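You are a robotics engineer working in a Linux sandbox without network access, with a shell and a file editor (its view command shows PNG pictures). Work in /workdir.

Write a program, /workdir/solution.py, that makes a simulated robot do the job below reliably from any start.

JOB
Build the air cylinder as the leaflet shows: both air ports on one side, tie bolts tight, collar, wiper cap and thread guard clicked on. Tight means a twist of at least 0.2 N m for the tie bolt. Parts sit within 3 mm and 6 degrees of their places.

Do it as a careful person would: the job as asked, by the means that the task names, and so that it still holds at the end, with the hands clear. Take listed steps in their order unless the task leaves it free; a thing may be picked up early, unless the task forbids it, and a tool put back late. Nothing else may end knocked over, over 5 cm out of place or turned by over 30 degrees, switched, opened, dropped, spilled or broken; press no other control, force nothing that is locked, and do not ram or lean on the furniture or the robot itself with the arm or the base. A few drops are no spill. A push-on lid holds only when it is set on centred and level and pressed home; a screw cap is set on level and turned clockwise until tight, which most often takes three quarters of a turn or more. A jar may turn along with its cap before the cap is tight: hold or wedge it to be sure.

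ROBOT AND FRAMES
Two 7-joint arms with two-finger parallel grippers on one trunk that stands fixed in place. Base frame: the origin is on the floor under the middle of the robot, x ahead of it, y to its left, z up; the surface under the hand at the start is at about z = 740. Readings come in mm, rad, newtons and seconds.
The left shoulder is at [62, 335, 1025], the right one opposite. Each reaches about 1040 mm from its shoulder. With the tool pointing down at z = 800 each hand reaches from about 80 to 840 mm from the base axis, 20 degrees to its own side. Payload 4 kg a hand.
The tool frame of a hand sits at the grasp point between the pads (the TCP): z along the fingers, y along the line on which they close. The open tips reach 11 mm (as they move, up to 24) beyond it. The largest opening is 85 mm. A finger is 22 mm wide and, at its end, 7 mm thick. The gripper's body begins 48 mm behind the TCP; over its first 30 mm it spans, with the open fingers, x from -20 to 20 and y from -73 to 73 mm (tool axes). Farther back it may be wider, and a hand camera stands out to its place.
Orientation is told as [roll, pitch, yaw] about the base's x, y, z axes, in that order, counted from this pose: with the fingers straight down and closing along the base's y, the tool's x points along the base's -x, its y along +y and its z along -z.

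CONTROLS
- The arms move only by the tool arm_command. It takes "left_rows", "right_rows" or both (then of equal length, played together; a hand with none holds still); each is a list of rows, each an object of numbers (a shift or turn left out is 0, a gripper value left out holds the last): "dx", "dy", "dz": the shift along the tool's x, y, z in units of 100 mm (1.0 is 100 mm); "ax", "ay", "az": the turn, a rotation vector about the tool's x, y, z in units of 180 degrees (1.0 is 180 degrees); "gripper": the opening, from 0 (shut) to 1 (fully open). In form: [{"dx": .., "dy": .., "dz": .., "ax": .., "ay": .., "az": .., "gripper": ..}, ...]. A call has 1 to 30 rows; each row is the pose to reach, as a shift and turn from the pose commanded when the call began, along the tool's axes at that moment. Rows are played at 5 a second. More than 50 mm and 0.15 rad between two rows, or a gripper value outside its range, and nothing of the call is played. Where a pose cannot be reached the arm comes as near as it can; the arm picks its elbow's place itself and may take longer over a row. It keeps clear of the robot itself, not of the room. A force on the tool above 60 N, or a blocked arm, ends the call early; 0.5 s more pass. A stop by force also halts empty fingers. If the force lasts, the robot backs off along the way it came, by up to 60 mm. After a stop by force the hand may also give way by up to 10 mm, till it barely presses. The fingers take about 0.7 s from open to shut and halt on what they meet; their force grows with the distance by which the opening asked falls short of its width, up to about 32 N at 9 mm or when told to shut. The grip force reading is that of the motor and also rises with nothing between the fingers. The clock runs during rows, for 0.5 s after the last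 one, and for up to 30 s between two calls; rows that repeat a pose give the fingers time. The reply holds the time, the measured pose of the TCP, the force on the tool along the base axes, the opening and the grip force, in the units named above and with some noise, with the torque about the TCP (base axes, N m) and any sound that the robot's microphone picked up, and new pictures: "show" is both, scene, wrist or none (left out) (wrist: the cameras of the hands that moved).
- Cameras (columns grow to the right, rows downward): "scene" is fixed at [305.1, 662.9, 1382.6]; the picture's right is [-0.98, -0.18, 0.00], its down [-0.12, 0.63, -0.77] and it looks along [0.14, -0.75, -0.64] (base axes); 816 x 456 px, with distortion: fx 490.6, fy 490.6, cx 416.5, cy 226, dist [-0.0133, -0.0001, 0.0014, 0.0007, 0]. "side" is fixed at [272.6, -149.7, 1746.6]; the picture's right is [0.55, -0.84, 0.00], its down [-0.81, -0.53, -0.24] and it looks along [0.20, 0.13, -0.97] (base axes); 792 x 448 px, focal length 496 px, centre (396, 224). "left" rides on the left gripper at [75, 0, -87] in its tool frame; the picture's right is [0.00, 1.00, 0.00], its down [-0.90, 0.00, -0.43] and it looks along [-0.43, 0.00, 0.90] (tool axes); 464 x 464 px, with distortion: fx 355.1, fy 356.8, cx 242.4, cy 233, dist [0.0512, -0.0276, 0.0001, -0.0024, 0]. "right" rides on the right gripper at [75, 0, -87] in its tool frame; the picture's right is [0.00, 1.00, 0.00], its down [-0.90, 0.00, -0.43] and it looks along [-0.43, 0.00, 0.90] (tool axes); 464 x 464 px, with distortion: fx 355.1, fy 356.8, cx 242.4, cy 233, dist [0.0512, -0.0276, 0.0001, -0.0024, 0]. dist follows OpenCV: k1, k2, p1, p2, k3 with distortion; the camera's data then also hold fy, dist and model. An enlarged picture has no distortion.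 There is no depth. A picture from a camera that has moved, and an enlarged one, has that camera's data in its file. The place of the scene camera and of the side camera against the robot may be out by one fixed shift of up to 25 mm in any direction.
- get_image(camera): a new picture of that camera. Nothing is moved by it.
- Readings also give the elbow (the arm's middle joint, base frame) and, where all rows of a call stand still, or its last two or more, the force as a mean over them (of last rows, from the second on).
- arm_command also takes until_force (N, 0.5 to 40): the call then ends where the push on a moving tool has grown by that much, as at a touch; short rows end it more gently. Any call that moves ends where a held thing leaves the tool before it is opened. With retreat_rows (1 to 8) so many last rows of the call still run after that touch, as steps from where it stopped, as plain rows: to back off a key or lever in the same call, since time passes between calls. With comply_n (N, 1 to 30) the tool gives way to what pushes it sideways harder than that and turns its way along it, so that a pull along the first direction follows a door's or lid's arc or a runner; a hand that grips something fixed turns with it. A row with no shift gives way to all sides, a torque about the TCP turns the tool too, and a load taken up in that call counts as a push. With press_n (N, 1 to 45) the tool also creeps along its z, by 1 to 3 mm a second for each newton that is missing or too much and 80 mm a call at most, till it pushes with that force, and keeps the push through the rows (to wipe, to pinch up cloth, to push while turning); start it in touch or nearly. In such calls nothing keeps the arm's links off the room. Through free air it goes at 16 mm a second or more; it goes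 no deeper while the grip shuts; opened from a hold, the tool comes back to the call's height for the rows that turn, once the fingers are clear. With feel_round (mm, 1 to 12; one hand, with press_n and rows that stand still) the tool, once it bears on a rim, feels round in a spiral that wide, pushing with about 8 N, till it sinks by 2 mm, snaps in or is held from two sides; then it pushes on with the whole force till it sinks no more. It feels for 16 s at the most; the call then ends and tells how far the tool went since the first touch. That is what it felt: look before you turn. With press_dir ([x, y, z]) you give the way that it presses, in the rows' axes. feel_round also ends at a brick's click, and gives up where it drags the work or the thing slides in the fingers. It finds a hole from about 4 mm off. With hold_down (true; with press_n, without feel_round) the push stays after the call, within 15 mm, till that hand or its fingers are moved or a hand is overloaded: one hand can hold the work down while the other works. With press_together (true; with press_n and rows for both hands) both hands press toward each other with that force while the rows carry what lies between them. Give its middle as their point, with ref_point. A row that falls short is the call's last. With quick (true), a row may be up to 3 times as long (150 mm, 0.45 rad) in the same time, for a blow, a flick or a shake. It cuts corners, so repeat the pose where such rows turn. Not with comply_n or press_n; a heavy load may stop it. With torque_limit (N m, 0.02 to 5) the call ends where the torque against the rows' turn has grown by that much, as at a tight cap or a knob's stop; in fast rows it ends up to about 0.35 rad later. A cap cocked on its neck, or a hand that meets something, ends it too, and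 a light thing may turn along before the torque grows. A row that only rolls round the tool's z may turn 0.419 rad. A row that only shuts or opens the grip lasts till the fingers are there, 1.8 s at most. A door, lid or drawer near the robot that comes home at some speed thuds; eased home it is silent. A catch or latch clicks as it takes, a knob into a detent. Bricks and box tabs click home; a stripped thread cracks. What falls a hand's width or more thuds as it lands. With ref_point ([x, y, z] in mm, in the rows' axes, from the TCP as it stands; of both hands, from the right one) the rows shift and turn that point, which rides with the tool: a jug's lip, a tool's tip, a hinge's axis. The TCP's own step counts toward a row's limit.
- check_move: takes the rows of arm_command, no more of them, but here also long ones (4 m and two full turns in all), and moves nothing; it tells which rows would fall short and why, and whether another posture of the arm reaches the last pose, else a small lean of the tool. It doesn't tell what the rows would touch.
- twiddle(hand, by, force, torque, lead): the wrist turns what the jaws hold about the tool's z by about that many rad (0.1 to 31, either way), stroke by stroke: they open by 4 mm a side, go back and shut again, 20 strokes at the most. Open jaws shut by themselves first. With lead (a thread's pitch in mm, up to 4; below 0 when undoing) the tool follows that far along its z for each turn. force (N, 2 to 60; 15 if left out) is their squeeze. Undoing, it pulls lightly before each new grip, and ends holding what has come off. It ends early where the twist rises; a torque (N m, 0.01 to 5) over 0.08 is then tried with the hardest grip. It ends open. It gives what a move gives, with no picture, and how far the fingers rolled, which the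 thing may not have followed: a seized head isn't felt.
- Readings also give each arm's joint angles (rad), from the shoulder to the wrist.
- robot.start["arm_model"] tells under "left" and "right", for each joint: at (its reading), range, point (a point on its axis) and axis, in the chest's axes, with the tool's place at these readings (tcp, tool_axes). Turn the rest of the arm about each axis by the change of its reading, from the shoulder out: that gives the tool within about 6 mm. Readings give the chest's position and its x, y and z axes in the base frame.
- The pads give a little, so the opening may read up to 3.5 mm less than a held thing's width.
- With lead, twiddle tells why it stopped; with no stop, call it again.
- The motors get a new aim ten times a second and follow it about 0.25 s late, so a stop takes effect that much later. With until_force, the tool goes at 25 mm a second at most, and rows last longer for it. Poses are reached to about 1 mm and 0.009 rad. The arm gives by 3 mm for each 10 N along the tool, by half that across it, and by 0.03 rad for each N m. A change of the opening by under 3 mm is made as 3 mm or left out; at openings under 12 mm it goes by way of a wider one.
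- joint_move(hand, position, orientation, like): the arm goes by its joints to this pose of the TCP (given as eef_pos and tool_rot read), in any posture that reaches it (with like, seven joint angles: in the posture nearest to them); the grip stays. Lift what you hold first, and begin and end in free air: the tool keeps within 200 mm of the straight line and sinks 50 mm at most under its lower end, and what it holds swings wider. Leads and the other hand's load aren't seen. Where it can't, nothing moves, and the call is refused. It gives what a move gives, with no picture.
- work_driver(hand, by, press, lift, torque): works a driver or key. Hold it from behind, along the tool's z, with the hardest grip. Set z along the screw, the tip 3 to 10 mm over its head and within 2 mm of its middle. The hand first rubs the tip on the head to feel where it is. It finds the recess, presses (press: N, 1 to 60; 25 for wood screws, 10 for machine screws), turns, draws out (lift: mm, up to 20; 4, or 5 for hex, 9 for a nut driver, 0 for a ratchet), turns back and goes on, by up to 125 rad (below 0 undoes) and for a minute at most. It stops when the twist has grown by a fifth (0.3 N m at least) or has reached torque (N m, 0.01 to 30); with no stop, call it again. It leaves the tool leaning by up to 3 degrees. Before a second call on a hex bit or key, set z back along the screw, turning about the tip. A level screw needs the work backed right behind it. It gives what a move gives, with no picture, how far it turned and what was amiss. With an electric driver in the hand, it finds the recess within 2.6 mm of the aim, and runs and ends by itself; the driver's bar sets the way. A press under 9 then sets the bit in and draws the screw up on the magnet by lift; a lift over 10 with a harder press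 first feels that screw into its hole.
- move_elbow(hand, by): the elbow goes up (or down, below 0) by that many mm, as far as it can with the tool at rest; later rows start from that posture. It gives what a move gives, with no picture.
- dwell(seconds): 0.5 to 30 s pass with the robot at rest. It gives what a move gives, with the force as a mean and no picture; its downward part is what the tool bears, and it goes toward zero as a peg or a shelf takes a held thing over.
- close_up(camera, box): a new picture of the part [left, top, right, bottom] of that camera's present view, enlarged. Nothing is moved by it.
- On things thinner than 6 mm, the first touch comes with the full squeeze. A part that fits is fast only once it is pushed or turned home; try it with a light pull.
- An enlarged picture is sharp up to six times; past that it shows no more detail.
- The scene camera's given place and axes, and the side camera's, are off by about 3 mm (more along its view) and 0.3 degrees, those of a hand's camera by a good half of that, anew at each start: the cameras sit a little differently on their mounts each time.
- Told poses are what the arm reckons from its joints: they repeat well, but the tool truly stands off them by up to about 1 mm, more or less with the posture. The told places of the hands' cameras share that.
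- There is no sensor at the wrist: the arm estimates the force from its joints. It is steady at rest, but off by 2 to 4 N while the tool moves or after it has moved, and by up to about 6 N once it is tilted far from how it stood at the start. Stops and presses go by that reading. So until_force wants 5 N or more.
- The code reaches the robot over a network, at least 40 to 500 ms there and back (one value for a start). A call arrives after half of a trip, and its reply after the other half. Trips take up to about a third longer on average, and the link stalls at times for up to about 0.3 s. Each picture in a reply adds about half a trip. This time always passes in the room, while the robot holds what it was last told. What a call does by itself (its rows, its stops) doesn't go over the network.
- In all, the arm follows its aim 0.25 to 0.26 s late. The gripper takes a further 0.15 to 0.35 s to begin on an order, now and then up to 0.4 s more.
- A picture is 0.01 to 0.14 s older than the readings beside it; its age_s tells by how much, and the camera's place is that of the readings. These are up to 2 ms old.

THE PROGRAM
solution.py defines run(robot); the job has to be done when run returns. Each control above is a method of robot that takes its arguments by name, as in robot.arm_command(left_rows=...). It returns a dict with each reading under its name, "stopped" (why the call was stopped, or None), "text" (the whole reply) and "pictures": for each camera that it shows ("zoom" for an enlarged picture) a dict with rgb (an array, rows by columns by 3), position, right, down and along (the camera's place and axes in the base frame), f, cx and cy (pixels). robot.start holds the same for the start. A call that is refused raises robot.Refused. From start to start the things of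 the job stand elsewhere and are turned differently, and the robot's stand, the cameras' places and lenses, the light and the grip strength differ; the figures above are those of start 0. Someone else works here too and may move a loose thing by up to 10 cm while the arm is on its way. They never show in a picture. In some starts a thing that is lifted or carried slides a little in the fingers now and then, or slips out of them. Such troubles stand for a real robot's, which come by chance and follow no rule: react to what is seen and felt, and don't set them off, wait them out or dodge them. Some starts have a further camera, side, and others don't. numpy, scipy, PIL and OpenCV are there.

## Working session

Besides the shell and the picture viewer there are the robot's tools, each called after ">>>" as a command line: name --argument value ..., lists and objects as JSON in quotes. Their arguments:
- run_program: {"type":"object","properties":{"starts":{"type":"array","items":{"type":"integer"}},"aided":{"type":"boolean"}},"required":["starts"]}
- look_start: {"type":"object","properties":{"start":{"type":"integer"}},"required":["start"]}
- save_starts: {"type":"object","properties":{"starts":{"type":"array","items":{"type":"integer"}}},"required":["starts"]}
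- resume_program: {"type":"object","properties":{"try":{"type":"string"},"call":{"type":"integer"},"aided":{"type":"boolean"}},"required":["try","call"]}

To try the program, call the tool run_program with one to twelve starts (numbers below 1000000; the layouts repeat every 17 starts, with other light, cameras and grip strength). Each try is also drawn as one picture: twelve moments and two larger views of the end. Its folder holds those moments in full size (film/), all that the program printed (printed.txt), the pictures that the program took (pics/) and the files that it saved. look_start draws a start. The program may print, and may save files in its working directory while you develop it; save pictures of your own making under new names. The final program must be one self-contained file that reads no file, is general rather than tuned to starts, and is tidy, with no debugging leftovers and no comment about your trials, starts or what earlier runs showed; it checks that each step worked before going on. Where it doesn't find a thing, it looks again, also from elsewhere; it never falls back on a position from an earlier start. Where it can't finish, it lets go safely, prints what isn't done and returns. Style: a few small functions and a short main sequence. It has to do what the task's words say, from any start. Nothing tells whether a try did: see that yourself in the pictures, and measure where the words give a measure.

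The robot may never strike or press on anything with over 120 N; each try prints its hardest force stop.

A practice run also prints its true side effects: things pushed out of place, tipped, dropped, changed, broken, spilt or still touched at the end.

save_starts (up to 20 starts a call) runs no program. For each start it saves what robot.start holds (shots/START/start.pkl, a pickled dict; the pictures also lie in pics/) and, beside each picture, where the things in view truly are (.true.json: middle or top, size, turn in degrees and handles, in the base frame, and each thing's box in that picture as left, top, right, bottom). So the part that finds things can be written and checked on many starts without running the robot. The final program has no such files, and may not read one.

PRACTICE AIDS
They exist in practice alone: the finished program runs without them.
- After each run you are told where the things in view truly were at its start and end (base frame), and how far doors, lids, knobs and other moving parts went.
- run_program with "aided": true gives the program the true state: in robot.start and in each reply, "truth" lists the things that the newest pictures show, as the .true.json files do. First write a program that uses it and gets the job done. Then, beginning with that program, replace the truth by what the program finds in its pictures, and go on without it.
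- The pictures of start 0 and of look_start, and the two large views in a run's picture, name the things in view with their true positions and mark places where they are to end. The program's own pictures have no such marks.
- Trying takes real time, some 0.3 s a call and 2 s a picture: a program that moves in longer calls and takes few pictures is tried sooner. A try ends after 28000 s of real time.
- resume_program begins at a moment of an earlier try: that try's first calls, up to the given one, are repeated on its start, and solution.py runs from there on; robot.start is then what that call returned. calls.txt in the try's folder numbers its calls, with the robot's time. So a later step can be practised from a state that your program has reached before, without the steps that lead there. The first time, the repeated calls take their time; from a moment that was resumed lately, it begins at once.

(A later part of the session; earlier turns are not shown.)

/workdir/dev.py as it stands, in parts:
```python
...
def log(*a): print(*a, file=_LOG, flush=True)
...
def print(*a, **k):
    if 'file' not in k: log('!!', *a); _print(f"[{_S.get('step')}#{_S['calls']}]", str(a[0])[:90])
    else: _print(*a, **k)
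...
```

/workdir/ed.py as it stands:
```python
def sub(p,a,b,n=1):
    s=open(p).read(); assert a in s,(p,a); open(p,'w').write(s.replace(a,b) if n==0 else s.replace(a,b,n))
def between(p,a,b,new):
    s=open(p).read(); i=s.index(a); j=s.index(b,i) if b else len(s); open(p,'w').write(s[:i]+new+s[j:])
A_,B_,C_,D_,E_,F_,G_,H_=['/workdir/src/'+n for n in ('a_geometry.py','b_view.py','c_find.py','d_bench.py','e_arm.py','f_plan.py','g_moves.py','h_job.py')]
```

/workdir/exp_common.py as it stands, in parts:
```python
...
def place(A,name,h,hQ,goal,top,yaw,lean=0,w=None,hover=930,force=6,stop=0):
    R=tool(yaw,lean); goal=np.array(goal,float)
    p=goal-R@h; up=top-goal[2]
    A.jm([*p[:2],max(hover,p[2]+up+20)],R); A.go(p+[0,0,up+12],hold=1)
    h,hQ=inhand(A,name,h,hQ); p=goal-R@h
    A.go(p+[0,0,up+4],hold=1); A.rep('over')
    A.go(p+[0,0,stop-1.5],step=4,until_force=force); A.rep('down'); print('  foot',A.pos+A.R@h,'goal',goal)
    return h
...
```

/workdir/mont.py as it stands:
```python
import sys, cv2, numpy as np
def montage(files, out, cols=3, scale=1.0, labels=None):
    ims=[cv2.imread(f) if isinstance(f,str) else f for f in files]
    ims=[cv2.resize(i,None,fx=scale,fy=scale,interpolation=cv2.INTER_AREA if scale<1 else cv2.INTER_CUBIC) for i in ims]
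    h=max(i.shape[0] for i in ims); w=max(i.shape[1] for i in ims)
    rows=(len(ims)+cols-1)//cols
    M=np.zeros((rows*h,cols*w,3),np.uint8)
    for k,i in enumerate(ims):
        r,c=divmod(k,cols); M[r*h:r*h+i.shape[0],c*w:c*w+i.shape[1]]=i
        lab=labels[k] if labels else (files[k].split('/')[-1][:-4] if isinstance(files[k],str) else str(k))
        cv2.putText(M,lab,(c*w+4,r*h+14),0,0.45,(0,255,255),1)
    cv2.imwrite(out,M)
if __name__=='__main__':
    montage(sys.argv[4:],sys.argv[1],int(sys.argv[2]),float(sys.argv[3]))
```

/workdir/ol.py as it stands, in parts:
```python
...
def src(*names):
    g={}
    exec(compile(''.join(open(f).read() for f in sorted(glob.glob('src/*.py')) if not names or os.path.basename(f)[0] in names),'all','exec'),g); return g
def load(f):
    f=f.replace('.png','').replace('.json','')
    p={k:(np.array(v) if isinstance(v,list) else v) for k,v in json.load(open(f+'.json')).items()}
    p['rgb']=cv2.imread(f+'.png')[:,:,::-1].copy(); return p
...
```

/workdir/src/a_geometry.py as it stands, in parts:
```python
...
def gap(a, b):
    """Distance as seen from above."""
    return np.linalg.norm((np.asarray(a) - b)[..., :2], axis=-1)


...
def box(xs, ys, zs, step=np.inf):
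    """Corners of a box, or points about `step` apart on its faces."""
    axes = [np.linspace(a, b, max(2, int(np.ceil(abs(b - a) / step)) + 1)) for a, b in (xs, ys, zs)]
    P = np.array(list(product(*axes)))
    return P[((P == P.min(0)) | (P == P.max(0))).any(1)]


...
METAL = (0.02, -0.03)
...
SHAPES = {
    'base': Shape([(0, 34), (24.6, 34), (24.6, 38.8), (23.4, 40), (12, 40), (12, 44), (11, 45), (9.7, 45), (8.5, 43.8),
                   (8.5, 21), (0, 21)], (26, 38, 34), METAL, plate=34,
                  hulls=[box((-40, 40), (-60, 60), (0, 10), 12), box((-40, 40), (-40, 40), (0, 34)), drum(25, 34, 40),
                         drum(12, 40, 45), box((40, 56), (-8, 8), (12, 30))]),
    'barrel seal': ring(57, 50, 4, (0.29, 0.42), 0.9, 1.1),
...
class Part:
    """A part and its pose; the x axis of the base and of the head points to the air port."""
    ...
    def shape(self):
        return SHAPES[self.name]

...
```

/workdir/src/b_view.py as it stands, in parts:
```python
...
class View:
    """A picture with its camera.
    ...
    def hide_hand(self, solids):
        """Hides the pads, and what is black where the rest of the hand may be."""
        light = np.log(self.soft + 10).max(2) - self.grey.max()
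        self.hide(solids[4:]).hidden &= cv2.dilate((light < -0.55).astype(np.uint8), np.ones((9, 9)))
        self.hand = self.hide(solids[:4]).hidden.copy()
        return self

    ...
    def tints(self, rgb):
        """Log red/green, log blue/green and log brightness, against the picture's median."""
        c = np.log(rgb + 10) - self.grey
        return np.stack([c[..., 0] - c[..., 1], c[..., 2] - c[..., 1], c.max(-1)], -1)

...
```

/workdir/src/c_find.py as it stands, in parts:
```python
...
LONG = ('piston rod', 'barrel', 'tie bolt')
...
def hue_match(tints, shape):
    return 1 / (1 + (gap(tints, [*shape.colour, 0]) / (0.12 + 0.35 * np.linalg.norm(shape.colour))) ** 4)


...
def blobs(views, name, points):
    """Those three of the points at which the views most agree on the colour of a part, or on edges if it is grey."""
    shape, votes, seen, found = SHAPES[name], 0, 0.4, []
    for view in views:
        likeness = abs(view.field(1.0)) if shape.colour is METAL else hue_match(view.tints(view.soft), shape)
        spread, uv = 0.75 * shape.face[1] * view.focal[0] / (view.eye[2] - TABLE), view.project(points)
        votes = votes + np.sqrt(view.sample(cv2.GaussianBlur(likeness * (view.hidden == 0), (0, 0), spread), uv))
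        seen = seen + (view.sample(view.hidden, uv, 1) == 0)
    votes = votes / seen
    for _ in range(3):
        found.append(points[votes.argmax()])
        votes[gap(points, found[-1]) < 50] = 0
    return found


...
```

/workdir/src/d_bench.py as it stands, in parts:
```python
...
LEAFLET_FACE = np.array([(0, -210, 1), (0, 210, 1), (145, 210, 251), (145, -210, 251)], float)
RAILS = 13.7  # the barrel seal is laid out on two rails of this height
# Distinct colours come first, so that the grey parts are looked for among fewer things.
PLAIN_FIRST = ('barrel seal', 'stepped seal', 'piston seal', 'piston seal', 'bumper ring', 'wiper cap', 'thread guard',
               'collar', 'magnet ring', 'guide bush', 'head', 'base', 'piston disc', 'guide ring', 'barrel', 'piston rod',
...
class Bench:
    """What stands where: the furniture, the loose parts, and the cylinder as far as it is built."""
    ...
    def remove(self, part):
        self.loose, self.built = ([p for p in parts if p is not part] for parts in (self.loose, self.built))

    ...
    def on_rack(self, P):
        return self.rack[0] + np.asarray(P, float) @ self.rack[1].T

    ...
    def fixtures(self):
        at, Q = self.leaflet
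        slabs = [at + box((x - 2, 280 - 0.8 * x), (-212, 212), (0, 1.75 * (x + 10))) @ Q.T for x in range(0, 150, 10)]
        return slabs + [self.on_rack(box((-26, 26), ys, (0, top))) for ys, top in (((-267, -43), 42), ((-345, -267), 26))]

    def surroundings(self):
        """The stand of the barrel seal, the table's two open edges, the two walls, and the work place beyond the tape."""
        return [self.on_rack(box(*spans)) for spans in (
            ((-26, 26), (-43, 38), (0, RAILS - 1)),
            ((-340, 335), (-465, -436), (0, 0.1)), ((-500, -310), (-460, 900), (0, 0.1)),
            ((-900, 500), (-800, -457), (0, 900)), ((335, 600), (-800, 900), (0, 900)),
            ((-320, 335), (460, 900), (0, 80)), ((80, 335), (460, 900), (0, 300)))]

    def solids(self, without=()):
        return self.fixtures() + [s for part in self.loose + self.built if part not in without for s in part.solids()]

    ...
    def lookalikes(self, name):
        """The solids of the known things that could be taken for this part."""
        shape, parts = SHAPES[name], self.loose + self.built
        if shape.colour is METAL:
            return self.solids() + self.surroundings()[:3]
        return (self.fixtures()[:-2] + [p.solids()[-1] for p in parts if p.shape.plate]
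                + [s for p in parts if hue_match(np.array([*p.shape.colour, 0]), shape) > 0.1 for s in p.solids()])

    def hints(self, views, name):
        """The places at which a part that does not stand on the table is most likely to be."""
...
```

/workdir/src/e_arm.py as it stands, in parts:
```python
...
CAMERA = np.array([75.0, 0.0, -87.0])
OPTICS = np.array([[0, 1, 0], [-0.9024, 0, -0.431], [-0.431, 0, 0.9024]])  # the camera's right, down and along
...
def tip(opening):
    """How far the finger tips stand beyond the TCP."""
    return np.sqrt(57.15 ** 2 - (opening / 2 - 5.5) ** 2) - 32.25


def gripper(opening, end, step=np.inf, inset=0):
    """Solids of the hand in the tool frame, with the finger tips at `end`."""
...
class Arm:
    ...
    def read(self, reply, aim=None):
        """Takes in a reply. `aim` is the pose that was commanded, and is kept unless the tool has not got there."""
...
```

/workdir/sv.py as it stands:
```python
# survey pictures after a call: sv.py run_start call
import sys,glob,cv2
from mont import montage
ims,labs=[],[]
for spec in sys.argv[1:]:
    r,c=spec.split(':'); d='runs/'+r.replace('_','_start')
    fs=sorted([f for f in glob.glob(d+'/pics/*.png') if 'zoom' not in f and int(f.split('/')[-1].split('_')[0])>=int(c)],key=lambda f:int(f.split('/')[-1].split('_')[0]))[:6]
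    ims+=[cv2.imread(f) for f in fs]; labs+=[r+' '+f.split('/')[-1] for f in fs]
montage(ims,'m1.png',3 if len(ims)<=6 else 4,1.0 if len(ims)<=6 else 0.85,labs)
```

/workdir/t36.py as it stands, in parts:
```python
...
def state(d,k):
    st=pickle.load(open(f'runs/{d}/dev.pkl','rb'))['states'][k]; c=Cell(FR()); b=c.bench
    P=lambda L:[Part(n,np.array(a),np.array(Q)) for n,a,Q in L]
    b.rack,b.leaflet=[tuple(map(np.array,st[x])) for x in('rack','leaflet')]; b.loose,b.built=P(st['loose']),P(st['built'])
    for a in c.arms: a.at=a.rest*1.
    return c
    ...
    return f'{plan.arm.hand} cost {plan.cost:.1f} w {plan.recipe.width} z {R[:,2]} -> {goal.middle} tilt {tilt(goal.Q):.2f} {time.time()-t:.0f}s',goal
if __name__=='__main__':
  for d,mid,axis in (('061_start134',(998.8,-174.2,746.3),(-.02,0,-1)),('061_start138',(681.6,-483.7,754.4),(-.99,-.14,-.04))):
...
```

```bash
cd /workdir && python3 - <<'E'
from ed import *
sub(D_,'''        """The stand of the barrel seal, the table's two open edges, the two walls, and the work place beyond the tape."""
        return [self.on_rack(box(*spans)) for spans in (
            ((-26, 26), (-43, 38), (0, RAILS - 1)),
            ((-340, 335), (-465, -436), (0, 0.1)), ((-500, -310), (-460, 900), (0, 0.1)),
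''','''        """The stand of the barrel seal, the table's two open edges, the tape, the two walls, and the next work place."""
        return [self.on_rack(box(*spans)) for spans in (
            ((-26, 26), (-43, 38), (0, RAILS - 1)),
            ((-340, 335), (-465, -436), (0, 0.1)), ((-500, -307), (-460, 900), (0, 0.1)), ((-320, 335), (359, 382), (0, 0)),
''')
sub(D_,'''            return self.solids() + self.surroundings()[:3]
        return (self.fixtures()[:-2] + [p.solids()[-1] for p in parts if p.shape.plate]
                + [s for p in parts if hue_match(np.array([*p.shape.colour, 0]), shape) > 0.1 for s in p.solids()])
''','''            return self.solids() + self.surroundings()[:4]
        return (self.fixtures()[:-2] + [p.solids()[-1] for p in parts if p.shape.plate]
                + self.surroundings()[2:4] * int(hue_match(YELLOW, shape) > 0.3)
                + [s for p in parts if hue_match(np.array([*p.shape.colour, 0]), shape) > 0.1 for s in p.solids()])
''')
sub(D_,"RAILS = 13.7  # the barrel seal is laid out on two rails of this height\n","RAILS = 13.7  # the barrel seal is laid out on two rails of this height\nYELLOW = np.array([0.14, -0.7, 0])  # the tint of the tape, and of the table's wooden edge\n")
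E
cat > t41.py <<'E'
# hints from the survey after a call: t41.py run_start step call name
import sys,glob,ol
from t36 import *
def views(d,c,st):
    fs=sorted([f for f in glob.glob(f'runs/{d}/pics/*.png') if 'zoom' not in f and int(f.split('/')[-1].split('_')[0])>=c],key=lambda f:int(f.split('/')[-1].split('_')[0]))[:6]
    vs=[]
    for f in fs:
        p=ol.load(f); k=0 if 'left' in f else 1
        v=View(p,np.array(st['arms'][k][0])); v.hidden[400:]=1; v.hand=v.hidden.copy(); vs.append(v)
    return vs
if __name__=='__main__':
  for spec in sys.argv[1:]:
    r,step,c,name=spec.split(':'); d=r.replace('_','_start'); cell=state(d,int(step)); st=pickle.load(open(f'runs/{d}/dev.pkl','rb'))['states'][int(step)]
    b=cell.bench; b.remove([p for p in b.loose if p.name==name][0])
    print(spec,[h.round() for h in b.hints(views(d,int(c),st),name)],'rack',b.rack[0])
E
for n in 'a' ; do python3 -c "
import ol,numpy as np
g=ol.src()
for n,s in g['SHAPES'].items(): print(n, round(float(g['hue_match'](g['YELLOW'],s)),2))"; done
grep -n "DROP collar" -A8 runs/063_start200/log.txt runs/063_start204/log.txt | cut -c1-160; grep -h "collar\|Trouble" runs/063_start204/log.txt | grep "identify\|Trouble" | head -12 | cut -c1-200; sed -n 684,850p runs/063_start200/log.txt | grep identify | cut -c1-200
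```

```text
base 0.0
barrel seal 0.0
bumper ring 0.94
piston rod 0.0
piston seal 0.0
guide ring 0.0
magnet ring 0.03
piston disc 0.0
collar 0.96
barrel 0.0
stepped seal 0.04
head 0.0
tie bolt 0.0
guide bush 0.38
wiper cap 0.01
thread guard 0.03
runs/063_start200/log.txt:655:!! DROP collar k 0.57 [521.31 -43.84 960.33]
runs/063_start200/log.txt-656-  #471 arm_c r t1216.5 n7  p[540.2, 48.5, 987.3] F[3.2, -1.8, 0.6] w31.7 HEARD thud
runs/063_start200/log.txt-657-  #472 arm_c r t1218.5 n4  p[540.2, 48.5, 987.3] F[3.2, -1.7, 0.5] w0.0
runs/063_start200/log.txt-658-  #473 joint r t1220.8 n0  p[534.5, 21.5, 986.8] F[4.1, -0.7, 1.1] w0.0
runs/063_start200/log.txt-659-  #474 arm_c r t1222.8 n4  p[534.5, 21.6, 986.9] F[4.2, -0.6, 1.2] w36.0
runs/063_start200/log.txt-660-!! Trouble: the collar slipped out of the fingers
runs/063_start200/log.txt-661->> survey 
runs/063_start200/log.txt-662-  #475 joint r t1228.2 n0  p[239.6, -330.5, 1120.3] F[3.2, -3.7, -0.2] w36.0
runs/063_start200/log.txt-663-  #476 arm_c r t1229.8 n2 until_force=12 p[239.8, -330.5, 1120.3] F[3.5, -3.7, -0.2] w85.1
--
runs/063_start204/log.txt:702:!! DROP collar k 0.63 [469.26  82.65 962.65]
runs/063_start204/log.txt-703-  #492 arm_c l t1237.2 n7  p[446.0, 130.2, 987.6] F[-2.6, 2.0, -0.5] w30.7 HEARD thud
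runs/063_start204/log.txt-704-  #493 arm_c l t1239.0 n4  p[446.0, 130.2, 987.7] F[-2.4, 2.1, -0.9] w0.0
runs/063_start204/log.txt-705-  #494 joint l t1240.6 n0  p[447.4, 127.5, 985.4] F[-2.5, 1.6, 1.1] w0.0
runs/063_start204/log.txt-706-  #495 arm_c l t1242.7 n4  p[447.3, 127.5, 985.3] F[-2.5, 1.6, 1.0] w35.9
runs/063_start204/log.txt-707-!! Trouble: the collar slipped out of the fingers
runs/063_start204/log.txt-708->> survey 
runs/063_start204/log.txt-709-  #496 joint l t1245.3 n0  p[239.7, 330.0, 1119.9] F[-0.3, 0.2, -1.5] w35.9
runs/063_start204/log.txt-710-  #497 arm_c l t1247.1 n2 until_force=12 p[239.9, 330.0, 1120.0] F[-0.3, 0.0, -1.3] w85.3
!! Trouble: the guide ring slipped out of the fingers
!! Trouble: the piston disc slipped out of the fingers
!! Trouble: the collar slipped out of the fingers
<< identify collar near [418. 328. 748.] views 3 score 0.22 (array([375.18, 319.82, 758.07]), array([0.  , 0.86, 0.51])) 9s
<< identify collar near [375. 320. 758.] views 3 score 0.23 (array([329.59, 326.7 , 748.24]), array([0.02, 0.9 , 0.43])) 12s
<< identify collar near [462. 304. 820.] views 3 score 0.18 (array([513.87, 326.12, 745.5 ]), array([0., 0., 1.])) 3s
<< identify collar near [662. 328. 748.] views 3 score 0.23 (array([558.68, 325.56, 749.47]), array([0.01, 0.91, 0.41])) 8s
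<< identify collar near [559. 326. 749.] views 3 score 0.09 (array([573.86, 299.81, 792.44]), array([0.01, 0.85, 0.52])) 6s
<< identify collar near [490.  -0. 745.] views 3 score 0.05 (array([570.8 , -49.55, 756.04]), array([ 0.75, -0.01,  0.67])) 8s
!! Trouble: no arm can bring the collar to the cylinder
<< identify collar near [561. 329. 749.] views 3 score 0.24 (array([570.47, 325.4 , 746.1 ]), array([0.01, 0.87, 0.49])) 4s
<< identify collar near [570. 325. 746.] views 3 score 0.11 (array([569.01, 324.93, 746.83]), array([0.01, 0.88, 0.48])) 4s
<< identify collar near [550. 322. 764.] views 3 score 0.31 (array([554.78, 320.61, 759.59]), array([-0.02,  0.9 ,  0.44])) 10s
<< identify collar near [555. 321. 760.] views 3 score 0.16 (array([599.12, 321.89, 757.58]), array([-0.03,  0.91,  0.41])) 5s
<< identify collar near [666. 318. 776.] views 3 score 0.07 (array([586.25, 329.99, 750.91]), array([-0.01, -1.  ,  0.06])) 7s
<< identify collar near [718. 330. 744.] views 3 score 0.24 (array([674.89, 330.55, 749.35]), array([-0.  ,  1.  ,  0.04])) 8s
<< identify collar near [675. 331. 749.] views 3 score 0.15 (array([704.25, 326.87, 763.67]), array([-0.  ,  0.99,  0.13])) 11s
<< identify collar near [406. -61. 745.] views 3 score 0.20 (array([ 342.26, -107.87,  747.63]), array([0.94, 0.01, 0.35])) 9s
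```

```bash
cd /workdir && python3 t41.py 063_200:9:475:collar 063_204:9:496:collar; sed -n 684,850p runs/063_start200/log.txt | grep "<< ident" | cut -c1-200; python3 sv.py 063_200:475 063_204:496
```

```text
063_200:9:475:collar [array([ 666., -338.,  764.]), array([666., -54., 748.]), array([ 686., -254.,  764.])] rack [666.5 -40.5 740. ]
063_204:9:496:collar [array([ 566., -340.,  764.]), array([ 570., -252.,  744.]), array([578., -92., 744.])] rack [567.5 -43.5 740. ]
<< identify collar near [550. 322. 764.] views 3 score 0.31 (array([554.78, 320.61, 759.59]), array([-0.02,  0.9 ,  0.44])) 10s
<< identify collar near [555. 321. 760.] views 3 score 0.16 (array([599.12, 321.89, 757.58]), array([-0.03,  0.91,  0.41])) 5s
<< identify collar near [666. 318. 776.] views 3 score 0.07 (array([586.25, 329.99, 750.91]), array([-0.01, -1.  ,  0.06])) 7s
<< identify collar near [718. 330. 744.] views 3 score 0.24 (array([674.89, 330.55, 749.35]), array([-0.  ,  1.  ,  0.04])) 8s
<< identify collar near [675. 331. 749.] views 3 score 0.15 (array([704.25, 326.87, 763.67]), array([-0.  ,  0.99,  0.13])) 11s
<< identify collar near [406. -61. 745.] views 3 score 0.20 (array([ 342.26, -107.87,  747.63]), array([0.94, 0.01, 0.35])) 9s
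```

View /workdir/m1.png

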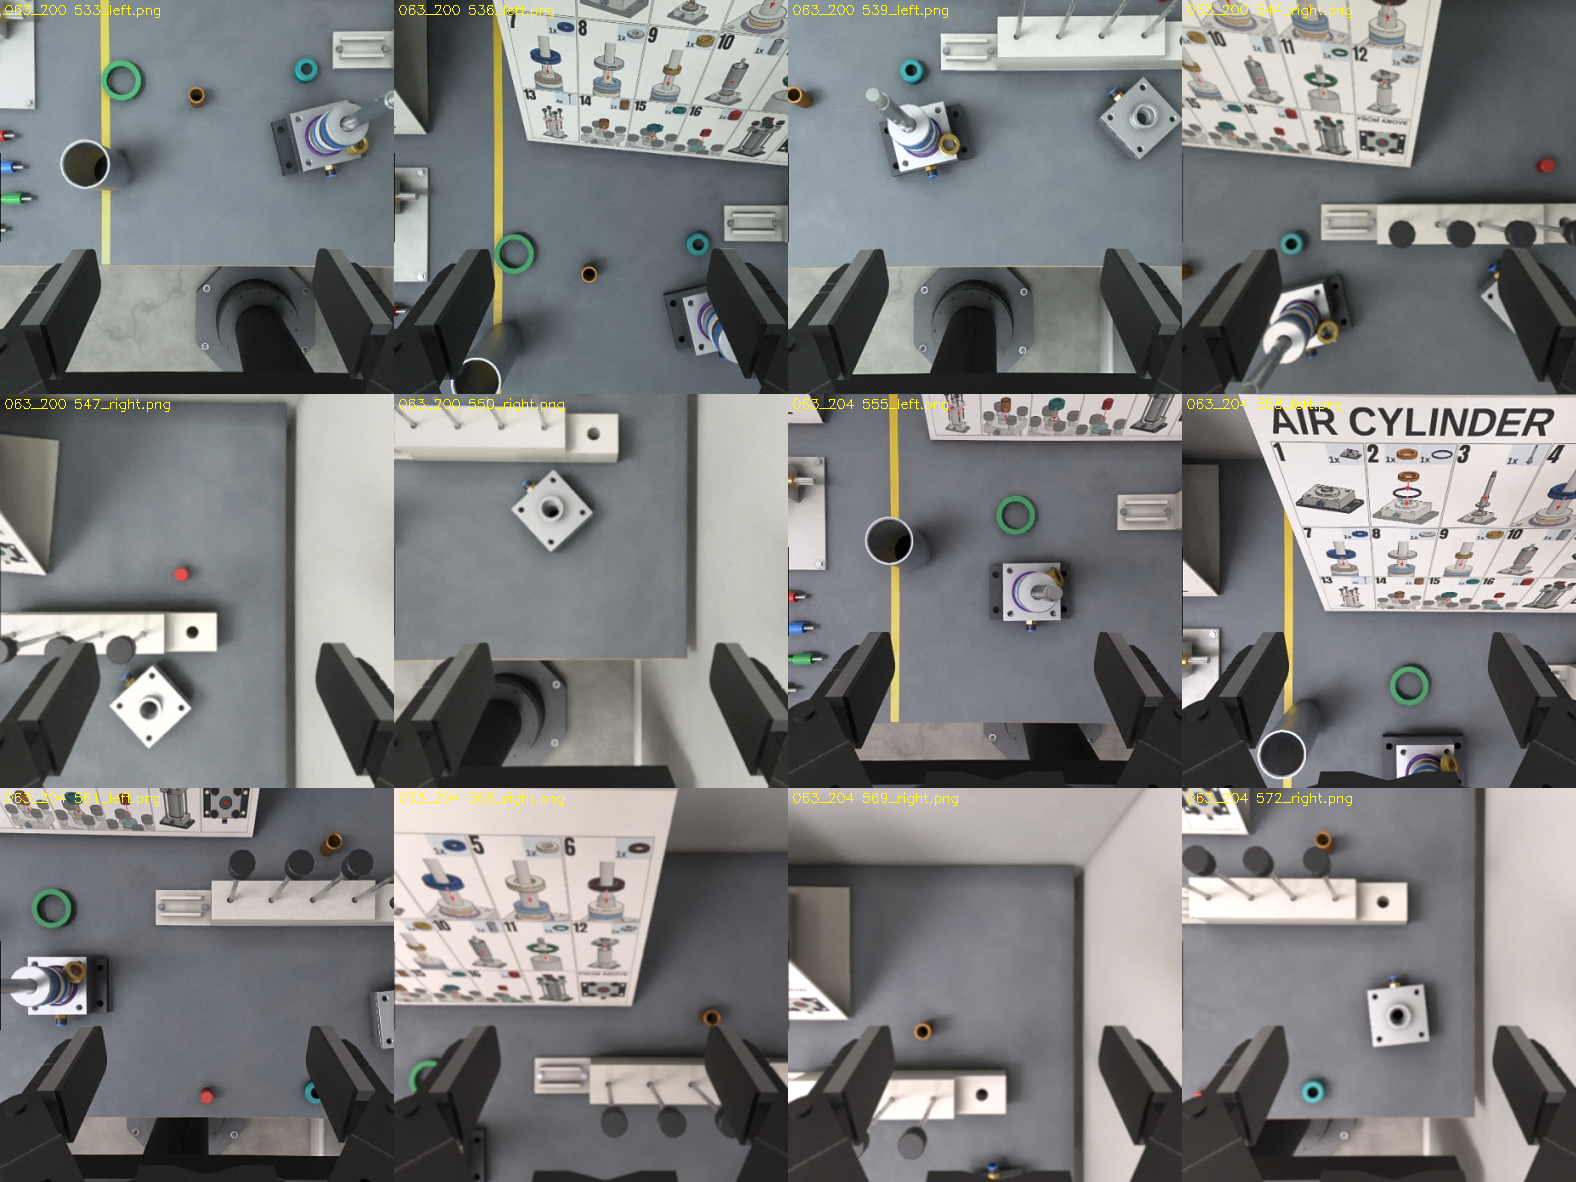

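```bash
cd /workdir && ls runs/063_start200/pics | grep -v json | grep -v zoom | sort -n | tr '\n' ' ' | cut -c1-900; echo; grep -n get_image runs/063_start200/log.txt | awk '{print $2}' | tr '\n' ' ' | cut -c1-600; echo; ls t*.py | tr '\n' ' '; grep -l "hints" t*.py
```

```text
000_left.png 000_right.png 000_scene.png 000_side.png 011_left.png 015_left.png 019_left.png 026_right.png 029_right.png 033_right.png 122_left.png 125_left.png 129_left.png 134_right.png 137_right.png 141_right.png 243_left.png 246_left.png 250_left.png 255_right.png 258_right.png 261_right.png 533_left.png 536_left.png 539_left.png 544_right.png 547_right.png 550_right.png 684_left.png 687_left.png 690_left.png 696_right.png 699_right.png 702_right.png 811_left.png 814_left.png 817_left.png 822_right.png 825_right.png 828_right.png 969_left.png 972_left.png 975_left.png 980_right.png 983_right.png 986_right.png 1122_left.png 1125_left.png 1128_left.png 1133_right.png 1136_right.png 1139_right.png 1211_left.png 1214_left.png 1217_left.png 1222_right.png 1225_right.png 1228_right.png 1371_left.png 1374_left.png 1377_left.png 1382_right.png 1385_right.png 1388_right.png 1458_left.png 1461

#9 #12 #15 #20 #23 #26 #96 #99 #102 #107 #110 #113 #205 #208 #211 #216 #219 #222 #479 #482 #485 #490 #493 #496 #625 #628 #631 #636 #639 #642 #748 #751 #754 #759 #762 #765 #902 #905 #908 #913 #916 #919 #1052 #1055 #1058 #1063 #1066 #1069 #1139 #1142 #1145 #1150 #1153 #1156 #1296 #1299 #1302 #1307 #1310 #1313 #1382 #1385 #1388 #1393 #1396 #1399 #1505 #1508 #1511 #1516 #1519 #1522 

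t1.py t10.py t11.py t12.py t13.py t14.py t15.py t16.py t17.py t18.py t19.py t2.py t20.py t21.py t22.py t23.py t24.py t25.py t26.py t27.py t28.py t29.py t3.py t30.py t31.py t32.py t33.py t34.py t35.py t36.py t4.py t40.py t41.py t5.py t6.py t7.py t8.py t9.py t20.py
t22.py
t41.py
```

```bash
cd /workdir && cat t22.py | head -50; ls -d runs/0[3-6]* | awk -F_ '{print $1}' | uniq -c | tr '\n' ' '; nproc; free -g | head -2
```

```text
# cached stage A test
from t20 import *
import hashlib
def prepared(d,k):
    f=f'/tmp/prep_{d[5:]}_{k}.pkl'; step,call,cur=surveys_of(d)[k]; b,corr=state(d,step)
    views=[View(p,corr[h]).hide_hand(hand(p)) for p,h in ((load(f),h) for f,h in cur)]
    if not os.path.exists(f):
        miss=b.update(views,0); P=lambda L:[(p.name,p.at,p.Q) for p in L]
        pickle.dump((miss,b.rack,b.leaflet,P(b.loose),P(b.built),truth_at(d,call) if '038' in d else []),open(f,'wb'))
    miss,b.rack,b.leaflet,lo,bu,T=pickle.load(open(f,'rb')); b.loose,b.built=[[Part(*x) for x in L] for L in (lo,bu)]
    return b,views,miss,T
def one(spec):
    d,k,name=spec; b,views,miss,T=prepared(d,k)
    if name not in miss: return ''
    if '035_start40' in d: T=[('piston rod',np.array([697,-440,812]),40)]
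    t0=time.time(); H=b.hints(views,name)
    tr=[(c,t) for n,c,t in T if n==name and not any(p.name==name and gap(p.middle,c)<8 for p in b.loose)]
    return f"{d[5:8]}_{d[-2:]}:{k} {name} {time.time()-t0:.0f}s "+(' '.join(f'[z{c[2]:.0f} tilt{t} d'+str([int(np.linalg.norm(h-c)) for h in H])+']' for c,t in tr) or str(np.round(H).tolist()))+'\n'
if __name__=='__main__':
    D=sorted(glob.glob('runs/038_*')); specs=[]
    for a in sys.argv[1:]:
        n,ks=a.split(':'); specs+=[(d,int(k),n) for d in D for k in ks.split(',')]
        if 'rod' in n: specs+=[('runs/035_start40',0,n)]
    for r in Pool(2).imap(one,specs): print(r,end='',flush=True)
      4 runs/030       1 runs/031       4 runs/032       4 runs/033       1 runs/034       4 runs/035       4 runs/036       8 runs/037       8 runs/038       8 runs/039       8 runs/040       4 runs/041       2 runs/042       4 runs/043       4 runs/044       4 runs/045       4 runs/046       8 runs/047       4 runs/048      12 runs/049       1 runs/050       1 runs/051       8 runs/052       1 runs/053       1 runs/054       1 runs/055       1 runs/056       8 runs/057       8 runs/058       7 runs/059      12 runs/060      12 runs/061       4 runs/062      12 runs/063 2
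               total        used        free      shared  buff/cache   available
Mem:               3           0           2           0           0           3
```

```bash
cd /workdir && sed -n 1,30p t20.py; cat > t42.py <<'E'
# hint regression for coloured parts
import sys,glob,re,ol
from t36 import *
from multiprocessing import Pool
def hand(p):
    axes=np.array([p['right'],p['down'],p['along']]).T; R=axes@OPTICS; at=p['position']-R@CAMERA
    return [at+s@R.T for s in gripper(85,tip(85)+1)[:11]]
def cases():
    out=[]
    for d in sorted(glob.glob('runs/0[4-6]*')):
        try: D=pickle.load(open(d+'/dev.pkl','rb'))
        except Exception: continue
        if not D.get('exams') or not D.get('states'): continue
        calls=[int(m) for m in re.findall(r'#(\d+) get_image',open(d+'/log.txt').read())]
        fs=sorted([f for f in glob.glob(d+'/pics/*.png') if 'zoom' not in f and '/000_' not in f],key=lambda f:int(f.split('/')[-1].split('_')[0]))
        if len(fs)!=len(calls) or len(calls)%6: continue
        corr=[a[0] for a in list(D['states'].values())[-1]['arms']]
        for k in range(0,len(calls),6):
            lo,hi=calls[k+5],calls[k+6] if k+6<len(calls) else 1e9
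            es=[e for e in D['exams'] if lo<e['call']<hi and e['name'] not in LONG and SHAPES[e['name']].colour is not METAL]
            if not es: continue
            name=es[0]['name']; good=[e for e in es if e['name']==name and e['score']>0.36]
            truth=Part(name,*good[0]['part']).middle if good else None
            if d.endswith('063_start200') and name=='collar': truth=np.array([508,-3,780.]) if lo<1100 else None
            if d.endswith('063_start204') and name=='collar': truth=np.array([480,90,785.]) if lo<1000 else None
            if truth is not None: out.append((d,fs[k:k+6],corr,name,truth,es[0]['bench'],lo))
    return out
def one(c):
    d,fs,corr,name,truth,bench,lo=c
    b=Bench(); b.rack,b.leaflet=bench[:2]; b.loose,b.built=[[Part(*t) for t in L] for L in bench[2:]]
    vs=[View(p,np.array(corr['right' in f.split('/')[-1]])).hide_hand(hand(p)) for f,p in ((f,ol.load(f)) for f in fs)]
    H=b.hints(vs,name); ds=[int(gap(h,truth)) for h in H]
    return d[5:],lo,name,truth.round(),ds,next((i for i,x in enumerate(ds) if x<45),9),[h.round() for h in H]
if __name__=='__main__':
    import os
    if not os.path.exists('/tmp/cases.pkl'): pickle.dump(cases(),open('/tmp/cases.pkl','wb'))
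    C=pickle.load(open('/tmp/cases.pkl','rb')); R=Pool(2).map(one,C)
    for r in R:
        if r[5]>0: print(*r)
    print(len(R),np.bincount([r[5] for r in R]))
E
time python3 t42.py
```

```text
# stage A on the drop experiment: t20.py names...
from t13 import *
from multiprocessing import Pool
def truth_at(d,call):
    R=pickle.load(open(d+'/dev.pkl','rb'))['replies']; T={}
    for k in [k for k in R if R[k][0]=='get_image' and k<=call][-6:]:
        for t in R[k][1].get('truth',[]): T[(NAMES.get(t['name'],t['name']),*np.round(t['centre'],-1))]=(NAMES.get(t['name'],t['name']),np.array(t['centre']),t['tilt'])
    return list(T.values())
def one(spec):
    d,k,names=spec; step,call,cur=surveys_of(d)[k]
    b,corr=state(d,step); views=[View(p,corr[h]).hide_hand(hand(p)) for p,h in ((load(f),h) for f,h in cur)]
    miss=b.update(views,0); T=truth_at(d,call) if '038' in d else []; out=[]
    for name in dict.fromkeys(miss):
        if names and not any(n in name for n in names): continue
        t0=time.time(); H=b.hints(views,name)
        tr=[(c,t) for n,c,t in T if n==name and not any(p.name==name and gap(p.middle,c)<8 for p in b.loose)]
        out.append(f"{d[5:8]}_{d[-2:]}:{k} {name} {time.time()-t0:.0f}s "+(' '.join(f'[z{c[2]:.0f} tilt{t} d'+str([int(np.linalg.norm(h-c)) for h in H])+']' for c,t in tr) or str(np.round(H).tolist())))
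    return '\n'.join(out)
if __name__=='__main__':
    k=[int(x) for x in sys.argv[1].split(',')]; names=sys.argv[2:]
    specs=[(d,i,names) for d in sorted(glob.glob('runs/038_*')) for i in k]
    if 'rod' in names: specs+=[('runs/035_start40',0,names)]
    for r in Pool(2).imap(one,specs): print(r,flush=True)
040_start90 403 magnet ring [545. 113. 751.] [169, 11, 329] 1 [array([375., 106., 752.]), array([535., 118., 752.]), array([ 375., -170.,  756.])]
047_start106 227 magnet ring [327. 263. 744.] [647, 397, 597] 9 [array([ 565., -339.,  756.]), array([565., -55., 744.]), array([ 561., -287.,  744.])]
049_start116 691 wiper cap [454. -90. 755.] [125, 188, 79] 9 [array([520.,  17., 756.]), array([496.,  93., 936.]), array([480., -15., 928.])]
052_start201 847 wiper cap [454. -89. 756.] [145, 184, 97] 9 [array([546.,  24., 748.]), array([506.,  88., 936.]), array([502.,  -4., 896.])]
055_start113 552 collar [336.  45. 754.] [429, 242, 371] 9 [array([ 578., -310.,  752.]), array([566., -30., 744.]), array([ 562., -250.,  744.])]
057_start210 875 collar [557. -41. 754.] [149, 306, 150] 9 [array([706., -30., 744.]), array([ 706., -310.,  748.]), array([702., -82., 800.])]
057_start213 1273 guide bush [387. -52. 753.] [78, 174, 339] 9 [array([ 440., -110.,  756.]), array([560., -30., 744.]), array([ 564., -342.,  764.])]
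062_start203 26 collar [442.   4. 754.] [187, 441, 389] 9 [array([ 591., -110.,  748.]), array([ 683., -366.,  748.]), array([ 679., -306.,  764.])]
062_start205 26 collar [404. -54. 753.] [300, 326, 471] 9 [array([ 336., -347.,  744.]), array([ 564., -339.,  756.]), array([ 600., -483.,  744.])]
063_start200 496 collar [508.  -3. 780.] [369, 165, 38] 2 [array([ 666., -338.,  764.]), array([666., -54., 748.]), array([526., -38., 772.])]
063_start200 642 collar [508.  -3. 780.] [167, 369, 165] 9 [array([674., -26., 744.]), array([ 666., -338.,  772.]), array([658., -74., 744.])]
063_start200 765 collar [508.  -3. 780.] [373, 181, 167] 9 [array([ 674., -338.,  756.]), array([674., -78., 752.]), array([674., -26., 744.])]
063_start200 919 collar [508.  -3. 780.] [369, 165, 307] 9 [array([ 666., -338.,  764.]), array([666., -54., 748.]), array([ 686., -254.,  768.])]
063_start200 1069 collar [508.  -3. 780.] [163, 369, 167] 9 [array([670., -26., 748.]), array([ 666., -338.,  772.]), array([658., -78., 744.])]
063_start204 517 collar [480.  90. 785.] [439, 164, 388] 9 [array([ 566., -340.,  764.]), array([562., -52., 744.]), array([ 550., -292.,  744.])]
063_start204 640 collar [480.  90. 785.] [152, 439, 359] 9 [array([570., -32., 744.]), array([ 566., -340.,  772.]), array([ 574., -256.,  792.])]
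063_start204 757 collar [480.  90. 785.] [439, 164, 242] 9 [array([ 566., -340.,  768.]), array([562., -52., 752.]), array([ 554., -140.,  748.])]
063_start204 885 collar [480.  90. 785.] [439, 164, 388] 9 [array([ 566., -340.,  764.]), array([562., -52., 744.]), array([ 550., -292.,  748.])]
186 [168   1   1   0   0   0   0   0   0  16]
real	2m7.606s
user	3m51.111s
sys	0m5.589s
```

```bash
cd /workdir && cp src/c_find.py /tmp/c_find0.py && for v in "hue_match(view.tints(view.soft), shape) ** 2" "hue_match(view.tints(view.soft), shape) ** 4"; do cp /tmp/c_find0.py src/c_find.py; python3 - "$v" <<'E'
import sys
from ed import *
sub(C_,"else hue_match(view.tints(view.soft), shape)\n","else "+sys.argv[1]+"\n")
E
echo "== $v"; python3 t42.py | cut -c1-200; done
```

```text
== hue_match(view.tints(view.soft), shape) ** 2
049_start116 691 wiper cap [454. -90. 755.] [125, 188, 79] 9 [array([520.,  17., 756.]), array([496.,  93., 936.]), array([480., -15., 928.])]
052_start201 847 wiper cap [454. -89. 756.] [142, 184, 97] 9 [array([546.,  20., 748.]), array([506.,  88., 936.]), array([502.,  -4., 896.])]
055_start113 552 collar [336.  45. 754.] [428, 385, 340] 9 [array([ 570., -314.,  756.]), array([ 574., -258.,  788.]), array([ 574., -198.,  776.])]
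057_start210 875 collar [557. -41. 754.] [340, 149, 150] 9 [array([ 718., -342.,  744.]), array([706., -30., 744.]), array([702., -82., 800.])]
057_start213 1273 guide bush [387. -52. 753.] [82, 339, 170] 9 [array([ 436., -118.,  760.]), array([ 564., -342.,  764.]), array([556., -30., 744.])]
062_start203 26 collar [442.   4. 754.] [187, 290, 220] 9 [array([ 591., -110.,  748.]), array([711., 114., 748.]), array([655.,  62., 860.])]
062_start205 26 collar [404. -54. 753.] [300, 474, 326] 9 [array([ 336., -347.,  744.]), array([ 608., -483.,  744.]), array([ 564., -339.,  756.])]
063_start200 642 collar [508.  -3. 780.] [369, 167, 165] 9 [array([ 666., -338.,  772.]), array([674., -26., 744.]), array([658., -74., 744.])]
063_start200 1069 collar [508.  -3. 780.] [369, 167, 165] 9 [array([ 666., -338.,  772.]), array([674., -26., 748.]), array([658., -74., 744.])]
063_start204 517 collar [480.  90. 785.] [439, 397, 164] 9 [array([ 566., -340.,  764.]), array([ 586., -292.,  744.]), array([562., -52., 744.])]
063_start204 640 collar [480.  90. 785.] [439, 281, 395] 9 [array([ 566., -340.,  764.]), array([ 558., -180.,  920.]), array([ 646., -268.,  760.])]
063_start204 757 collar [480.  90. 785.] [396, 323, 439] 9 [array([ 650., -268.,  760.]), array([ 582., -216.,  924.]), array([ 566., -340.,  768.])]
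063_start204 885 collar [480.  90. 785.] [439, 395, 164] 9 [array([ 566., -340.,  764.]), array([ 582., -292.,  744.]), array([562., -52., 744.])]
186 [173   0   0   0   0   0   0   0   0  13]
== hue_match(view.tints(view.soft), shape) ** 4
049_start116 691 wiper cap [454. -90. 755.] [125, 188, 79] 9 [array([520.,  17., 752.]), array([496.,  93., 936.]), array([480., -15., 928.])]
052_start201 847 wiper cap [454. -89. 756.] [142, 183, 97] 9 [array([546.,  20., 744.]), array([502.,  88., 936.]), array([502.,  -4., 896.])]
055_start113 552 collar [336.  45. 754.] [238, 427, 385] 9 [array([530., 182., 752.]), array([ 574., -310.,  768.]), array([ 574., -258.,  788.])]
057_start210 875 collar [557. -41. 754.] [335, 301, 153] 9 [array([ 714., -338.,  768.]), array([750., 190., 752.]), array([710., -30., 744.])]
057_start213 1273 guide bush [387. -52. 753.] [82, 339, 169] 9 [array([ 436., -118.,  760.]), array([ 564., -342.,  760.]), array([556., -34., 744.])]
062_start203 26 collar [442.   4. 754.] [187, 288, 220] 9 [array([ 591., -110.,  748.]), array([707., 118., 764.]), array([655.,  62., 860.])]
062_start205 26 collar [404. -54. 753.] [300, 327, 304] 9 [array([ 336., -347.,  744.]), array([460., 269., 772.]), array([ 488., -347.,  772.])]
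063_start200 642 collar [508.  -3. 780.] [205, 28, 274] 1 [array([598., 182., 752.]), array([518., -30., 788.]), array([ 602., -262.,  760.])]
063_start204 517 collar [480.  90. 785.] [391, 306, 439] 9 [array([ 646., -264.,  776.]), array([ 578., -200.,  924.]), array([ 566., -340.,  768.])]
063_start204 640 collar [480.  90. 785.] [271, 395, 322] 9 [array([ 550., -172.,  932.]), array([ 646., -268.,  760.]), array([ 590., -212.,  860.])]
063_start204 757 collar [480.  90. 785.] [396, 323, 439] 9 [array([ 650., -268.,  760.]), array([ 582., -216.,  924.]), array([ 566., -340.,  768.])]
063_start204 885 collar [480.  90. 785.] [395, 311, 439] 9 [array([ 646., -268.,  764.]), array([ 582., -204.,  916.]), array([ 566., -340.,  768.])]
186 [174   1   0   0   0   0   0   0   0  11]
```

```bash
cd /workdir && cp /tmp/c_find0.py src/c_find.py && python3 - <<'E'
from ed import *
sub(C_,"else hue_match(view.tints(view.soft), shape)\n","else hue_match(view.tints(view.soft), shape) ** 3\n")
sub(D_,'''                + self.surroundings()[2:4] * int(hue_match(YELLOW, shape) > 0.3)
                + [s for p in parts if hue_match(np.array([*p.shape.colour, 0]), shape) > 0.1 for s in p.solids()])
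''','''                + self.surroundings()[2:4] * int(hue_match(YELLOW, shape) > 0.35)
                + [s for p in parts if hue_match(np.array([*p.shape.colour, 0]), shape) > 0.35 for s in p.solids()])
''')
E
python3 -c "
import ol,numpy as np
g=ol.src(); S=g['SHAPES']
for n,s in S.items():
  if s.colour is not g['METAL']: print(n, {m:round(float(g['hue_match'](np.array([*t.colour,0]),s)),2) for m,t in S.items() if m!=n and g['hue_match'](np.array([*t.colour,0]),s)>0.1})"
python3 t42.py | cut -c1-200
```

```text
barrel seal {}
bumper ring {'magnet ring': 0.25, 'collar': 0.95, 'guide bush': 0.82}
piston seal {'wiper cap': 0.22}
magnet ring {'base': 0.28, 'piston rod': 0.28, 'guide ring': 0.28, 'piston disc': 0.28, 'barrel': 0.28, 'head': 0.28, 'tie bolt': 0.28, 'guide bush': 0.48}
collar {'base': 0.11, 'bumper ring': 0.92, 'piston rod': 0.11, 'guide ring': 0.11, 'magnet ring': 0.27, 'piston disc': 0.11, 'barrel': 0.11, 'head': 0.11, 'tie bolt': 0.11, 'guide bush': 0.91}
stepped seal {'wiper cap': 0.5}
guide bush {'base': 0.15, 'bumper ring': 0.61, 'piston rod': 0.15, 'guide ring': 0.15, 'magnet ring': 0.66, 'piston disc': 0.15, 'collar': 0.86, 'barrel': 0.15, 'head': 0.15, 'tie bolt': 0.15}
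wiper cap {'piston seal': 0.27, 'stepped seal': 0.47}
thread guard {'barrel seal': 0.11, 'magnet ring': 0.18}
049_start116 691 wiper cap [454. -90. 755.] [125, 188, 79] 9 [array([520.,  17., 752.]), array([496.,  93., 936.]), array([480., -15., 928.])]
052_start201 847 wiper cap [454. -89. 756.] [142, 183, 97] 9 [array([546.,  20., 748.]), array([502.,  88., 936.]), array([502.,  -4., 896.])]
055_start113 552 collar [336.  45. 754.] [141, 89, 155] 9 [array([474.,  74., 836.]), array([418.,  78., 780.]), array([490.,  26., 744.])]
057_start210 875 collar [557. -41. 754.] [142, 103, 171] 9 [array([526.,  98., 840.]), array([562.,  62., 748.]), array([566., 130., 744.])]
057_start213 1273 guide bush [387. -52. 753.] [82, 339, 169] 9 [array([ 436., -118.,  760.]), array([ 564., -342.,  764.]), array([556., -34., 748.])]
062_start203 26 collar [442.   4. 754.] [187, 288, 278] 9 [array([ 591., -110.,  748.]), array([707., 118., 764.]), array([715.,  62., 852.])]
062_start205 26 collar [404. -54. 753.] [300, 327, 304] 9 [array([ 336., -347.,  744.]), array([460., 269., 772.]), array([ 488., -347.,  764.])]
186 [179   0   0   0   0   0   0   0   0   7]
```

```bash
cd /workdir && grep -n "fixtures()\|\.solids(\[" src/*.py | cut -c1-170; python3 se.py 063_207:0:400 >/dev/null; grep "<< ident\|!!" runs/063_start207/log.txt | cut -c1-170 | head -20; grep -i "barrel seal" runs/063_start207/*.txt | grep -v log.txt | cut -c1-300 | head
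```

```text
src/d_bench.py:90:        return self.fixtures() + [s for part in self.loose + self.built if part not in without for s in part.solids()]
src/d_bench.py:97:        return self.solids([part for part in self.loose + self.built if gap(part.at, point) < 10])
src/d_bench.py:106:        return [np.maximum(s, [-np.inf, -np.inf, height]) for s in self.solids([part]) if s[:, 2].max() > height + 1]
src/d_bench.py:152:        relief = Relief(self.fixtures()[-2:] + [s for part in self.loose + self.built for s in part.solids()])
src/d_bench.py:160:        return (self.fixtures()[:-2] + [p.solids()[-1] for p in parts if p.shape.plate]
src/d_bench.py:208:        hide(self.fixtures()[:-2])
src/d_bench.py:224:                hide(self.fixtures()[-2:] + self.surroundings()[:1])
!! DROP barrel seal k 0.08 [ 655.83 -126.9   961.44]
!! Trouble: the barrel seal is not seen in the fingers
<< identify barrel seal near [ 665. -140.  755.] views 3 score 0.01 (array([564.21, -82.02, 757.13]), array([-0.74,  0.15,  0.66])) 9s
<< identify barrel seal near [ 758. -154.  744.] views 3 score 0.20 (array([ 790.75, -149.96,  742.  ]), array([0., 0., 1.])) 9s
<< identify barrel seal near [670. -74. 756.] views 3 score 0.16 (array([ 769.71, -164.14,  764.93]), array([-0.98, -0.21,  0.04])) 7s
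<< identify barrel seal near [718. -90. 744.] views 3 score 0.33 (array([ 790.67, -156.35,  742.  ]), array([0., 0., 1.])) 6s
!! Trouble: no arm can bring the barrel seal to the cylinder
<< identify barrel seal near [ 754. -154.  752.] views 3 score 0.45 (array([ 790.95, -151.15,  742.  ]), array([0., 0., 1.])) 5s
!! Trouble: no arm can bring the barrel seal to the cylinder
<< identify barrel seal near [ 791. -151.  742.] views 3 score 0.40 (array([ 790.8 , -154.49,  742.  ]), array([0., 0., 1.])) 7s
!! Trouble: no arm can bring the barrel seal to the cylinder
<< identify barrel seal near [ 758. -154.  744.] views 3 score 0.38 (array([ 789.41, -151.08,  742.  ]), array([0., 0., 1.])) 5s
!! Trouble: no arm can bring the barrel seal to the cylinder
<< identify barrel seal near [ 789. -151.  742.] views 3 score 0.36 (array([ 790.53, -151.46,  742.  ]), array([0., 0., 1.])) 4s
!! Trouble: no arm can bring the barrel seal to the cylinder
<< identify barrel seal near [ 758. -154.  744.] views 3 score 0.22 (array([ 790.75, -149.97,  742.  ]), array([0., 0., 1.])) 13s
<< identify barrel seal near [ 726. -114.  744.] views 3 score 0.38 (array([ 790.71, -152.91,  742.  ]), array([0., 0., 1.])) 13s
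!! Trouble: no arm can bring the barrel seal to the cylinder
<< identify barrel seal near [ 791. -153.  742.] views 3 score 0.36 (array([ 788.65, -153.8 ,  742.  ]), array([0., 0., 1.])) 9s
!! Trouble: no arm can bring the barrel seal to the cylinder
runs/063_start207/printed.txt:DROP barrel seal 0.08 [ 656. -127.  961.]
runs/063_start207/printed.txt:[1#82] Trouble: the barrel seal is not seen in the fingers
runs/063_start207/printed.txt:[1#169] Trouble: no arm can bring the barrel seal to the cylinder
runs/063_start207/printed.txt:[1#213] Trouble: no arm can bring the barrel seal to the cylinder
runs/063_start207/printed.txt:[1#263] Trouble: no arm can bring the barrel seal to the cylinder
runs/063_start207/printed.txt:[1#307] Trouble: no arm can bring the barrel seal to the cylinder
runs/063_start207/printed.txt:[1#357] Trouble: no arm can bring the barrel seal to the cylinder
runs/063_start207/printed.txt:[1#413] Trouble: no arm can bring the barrel seal to the cylinder
runs/063_start207/printed.txt:[1#463] Trouble: no arm can bring the barrel seal to the cylinder
runs/063_start207/printed.txt:[1#507] Trouble: no arm can bring the barrel seal to the cylinder
```

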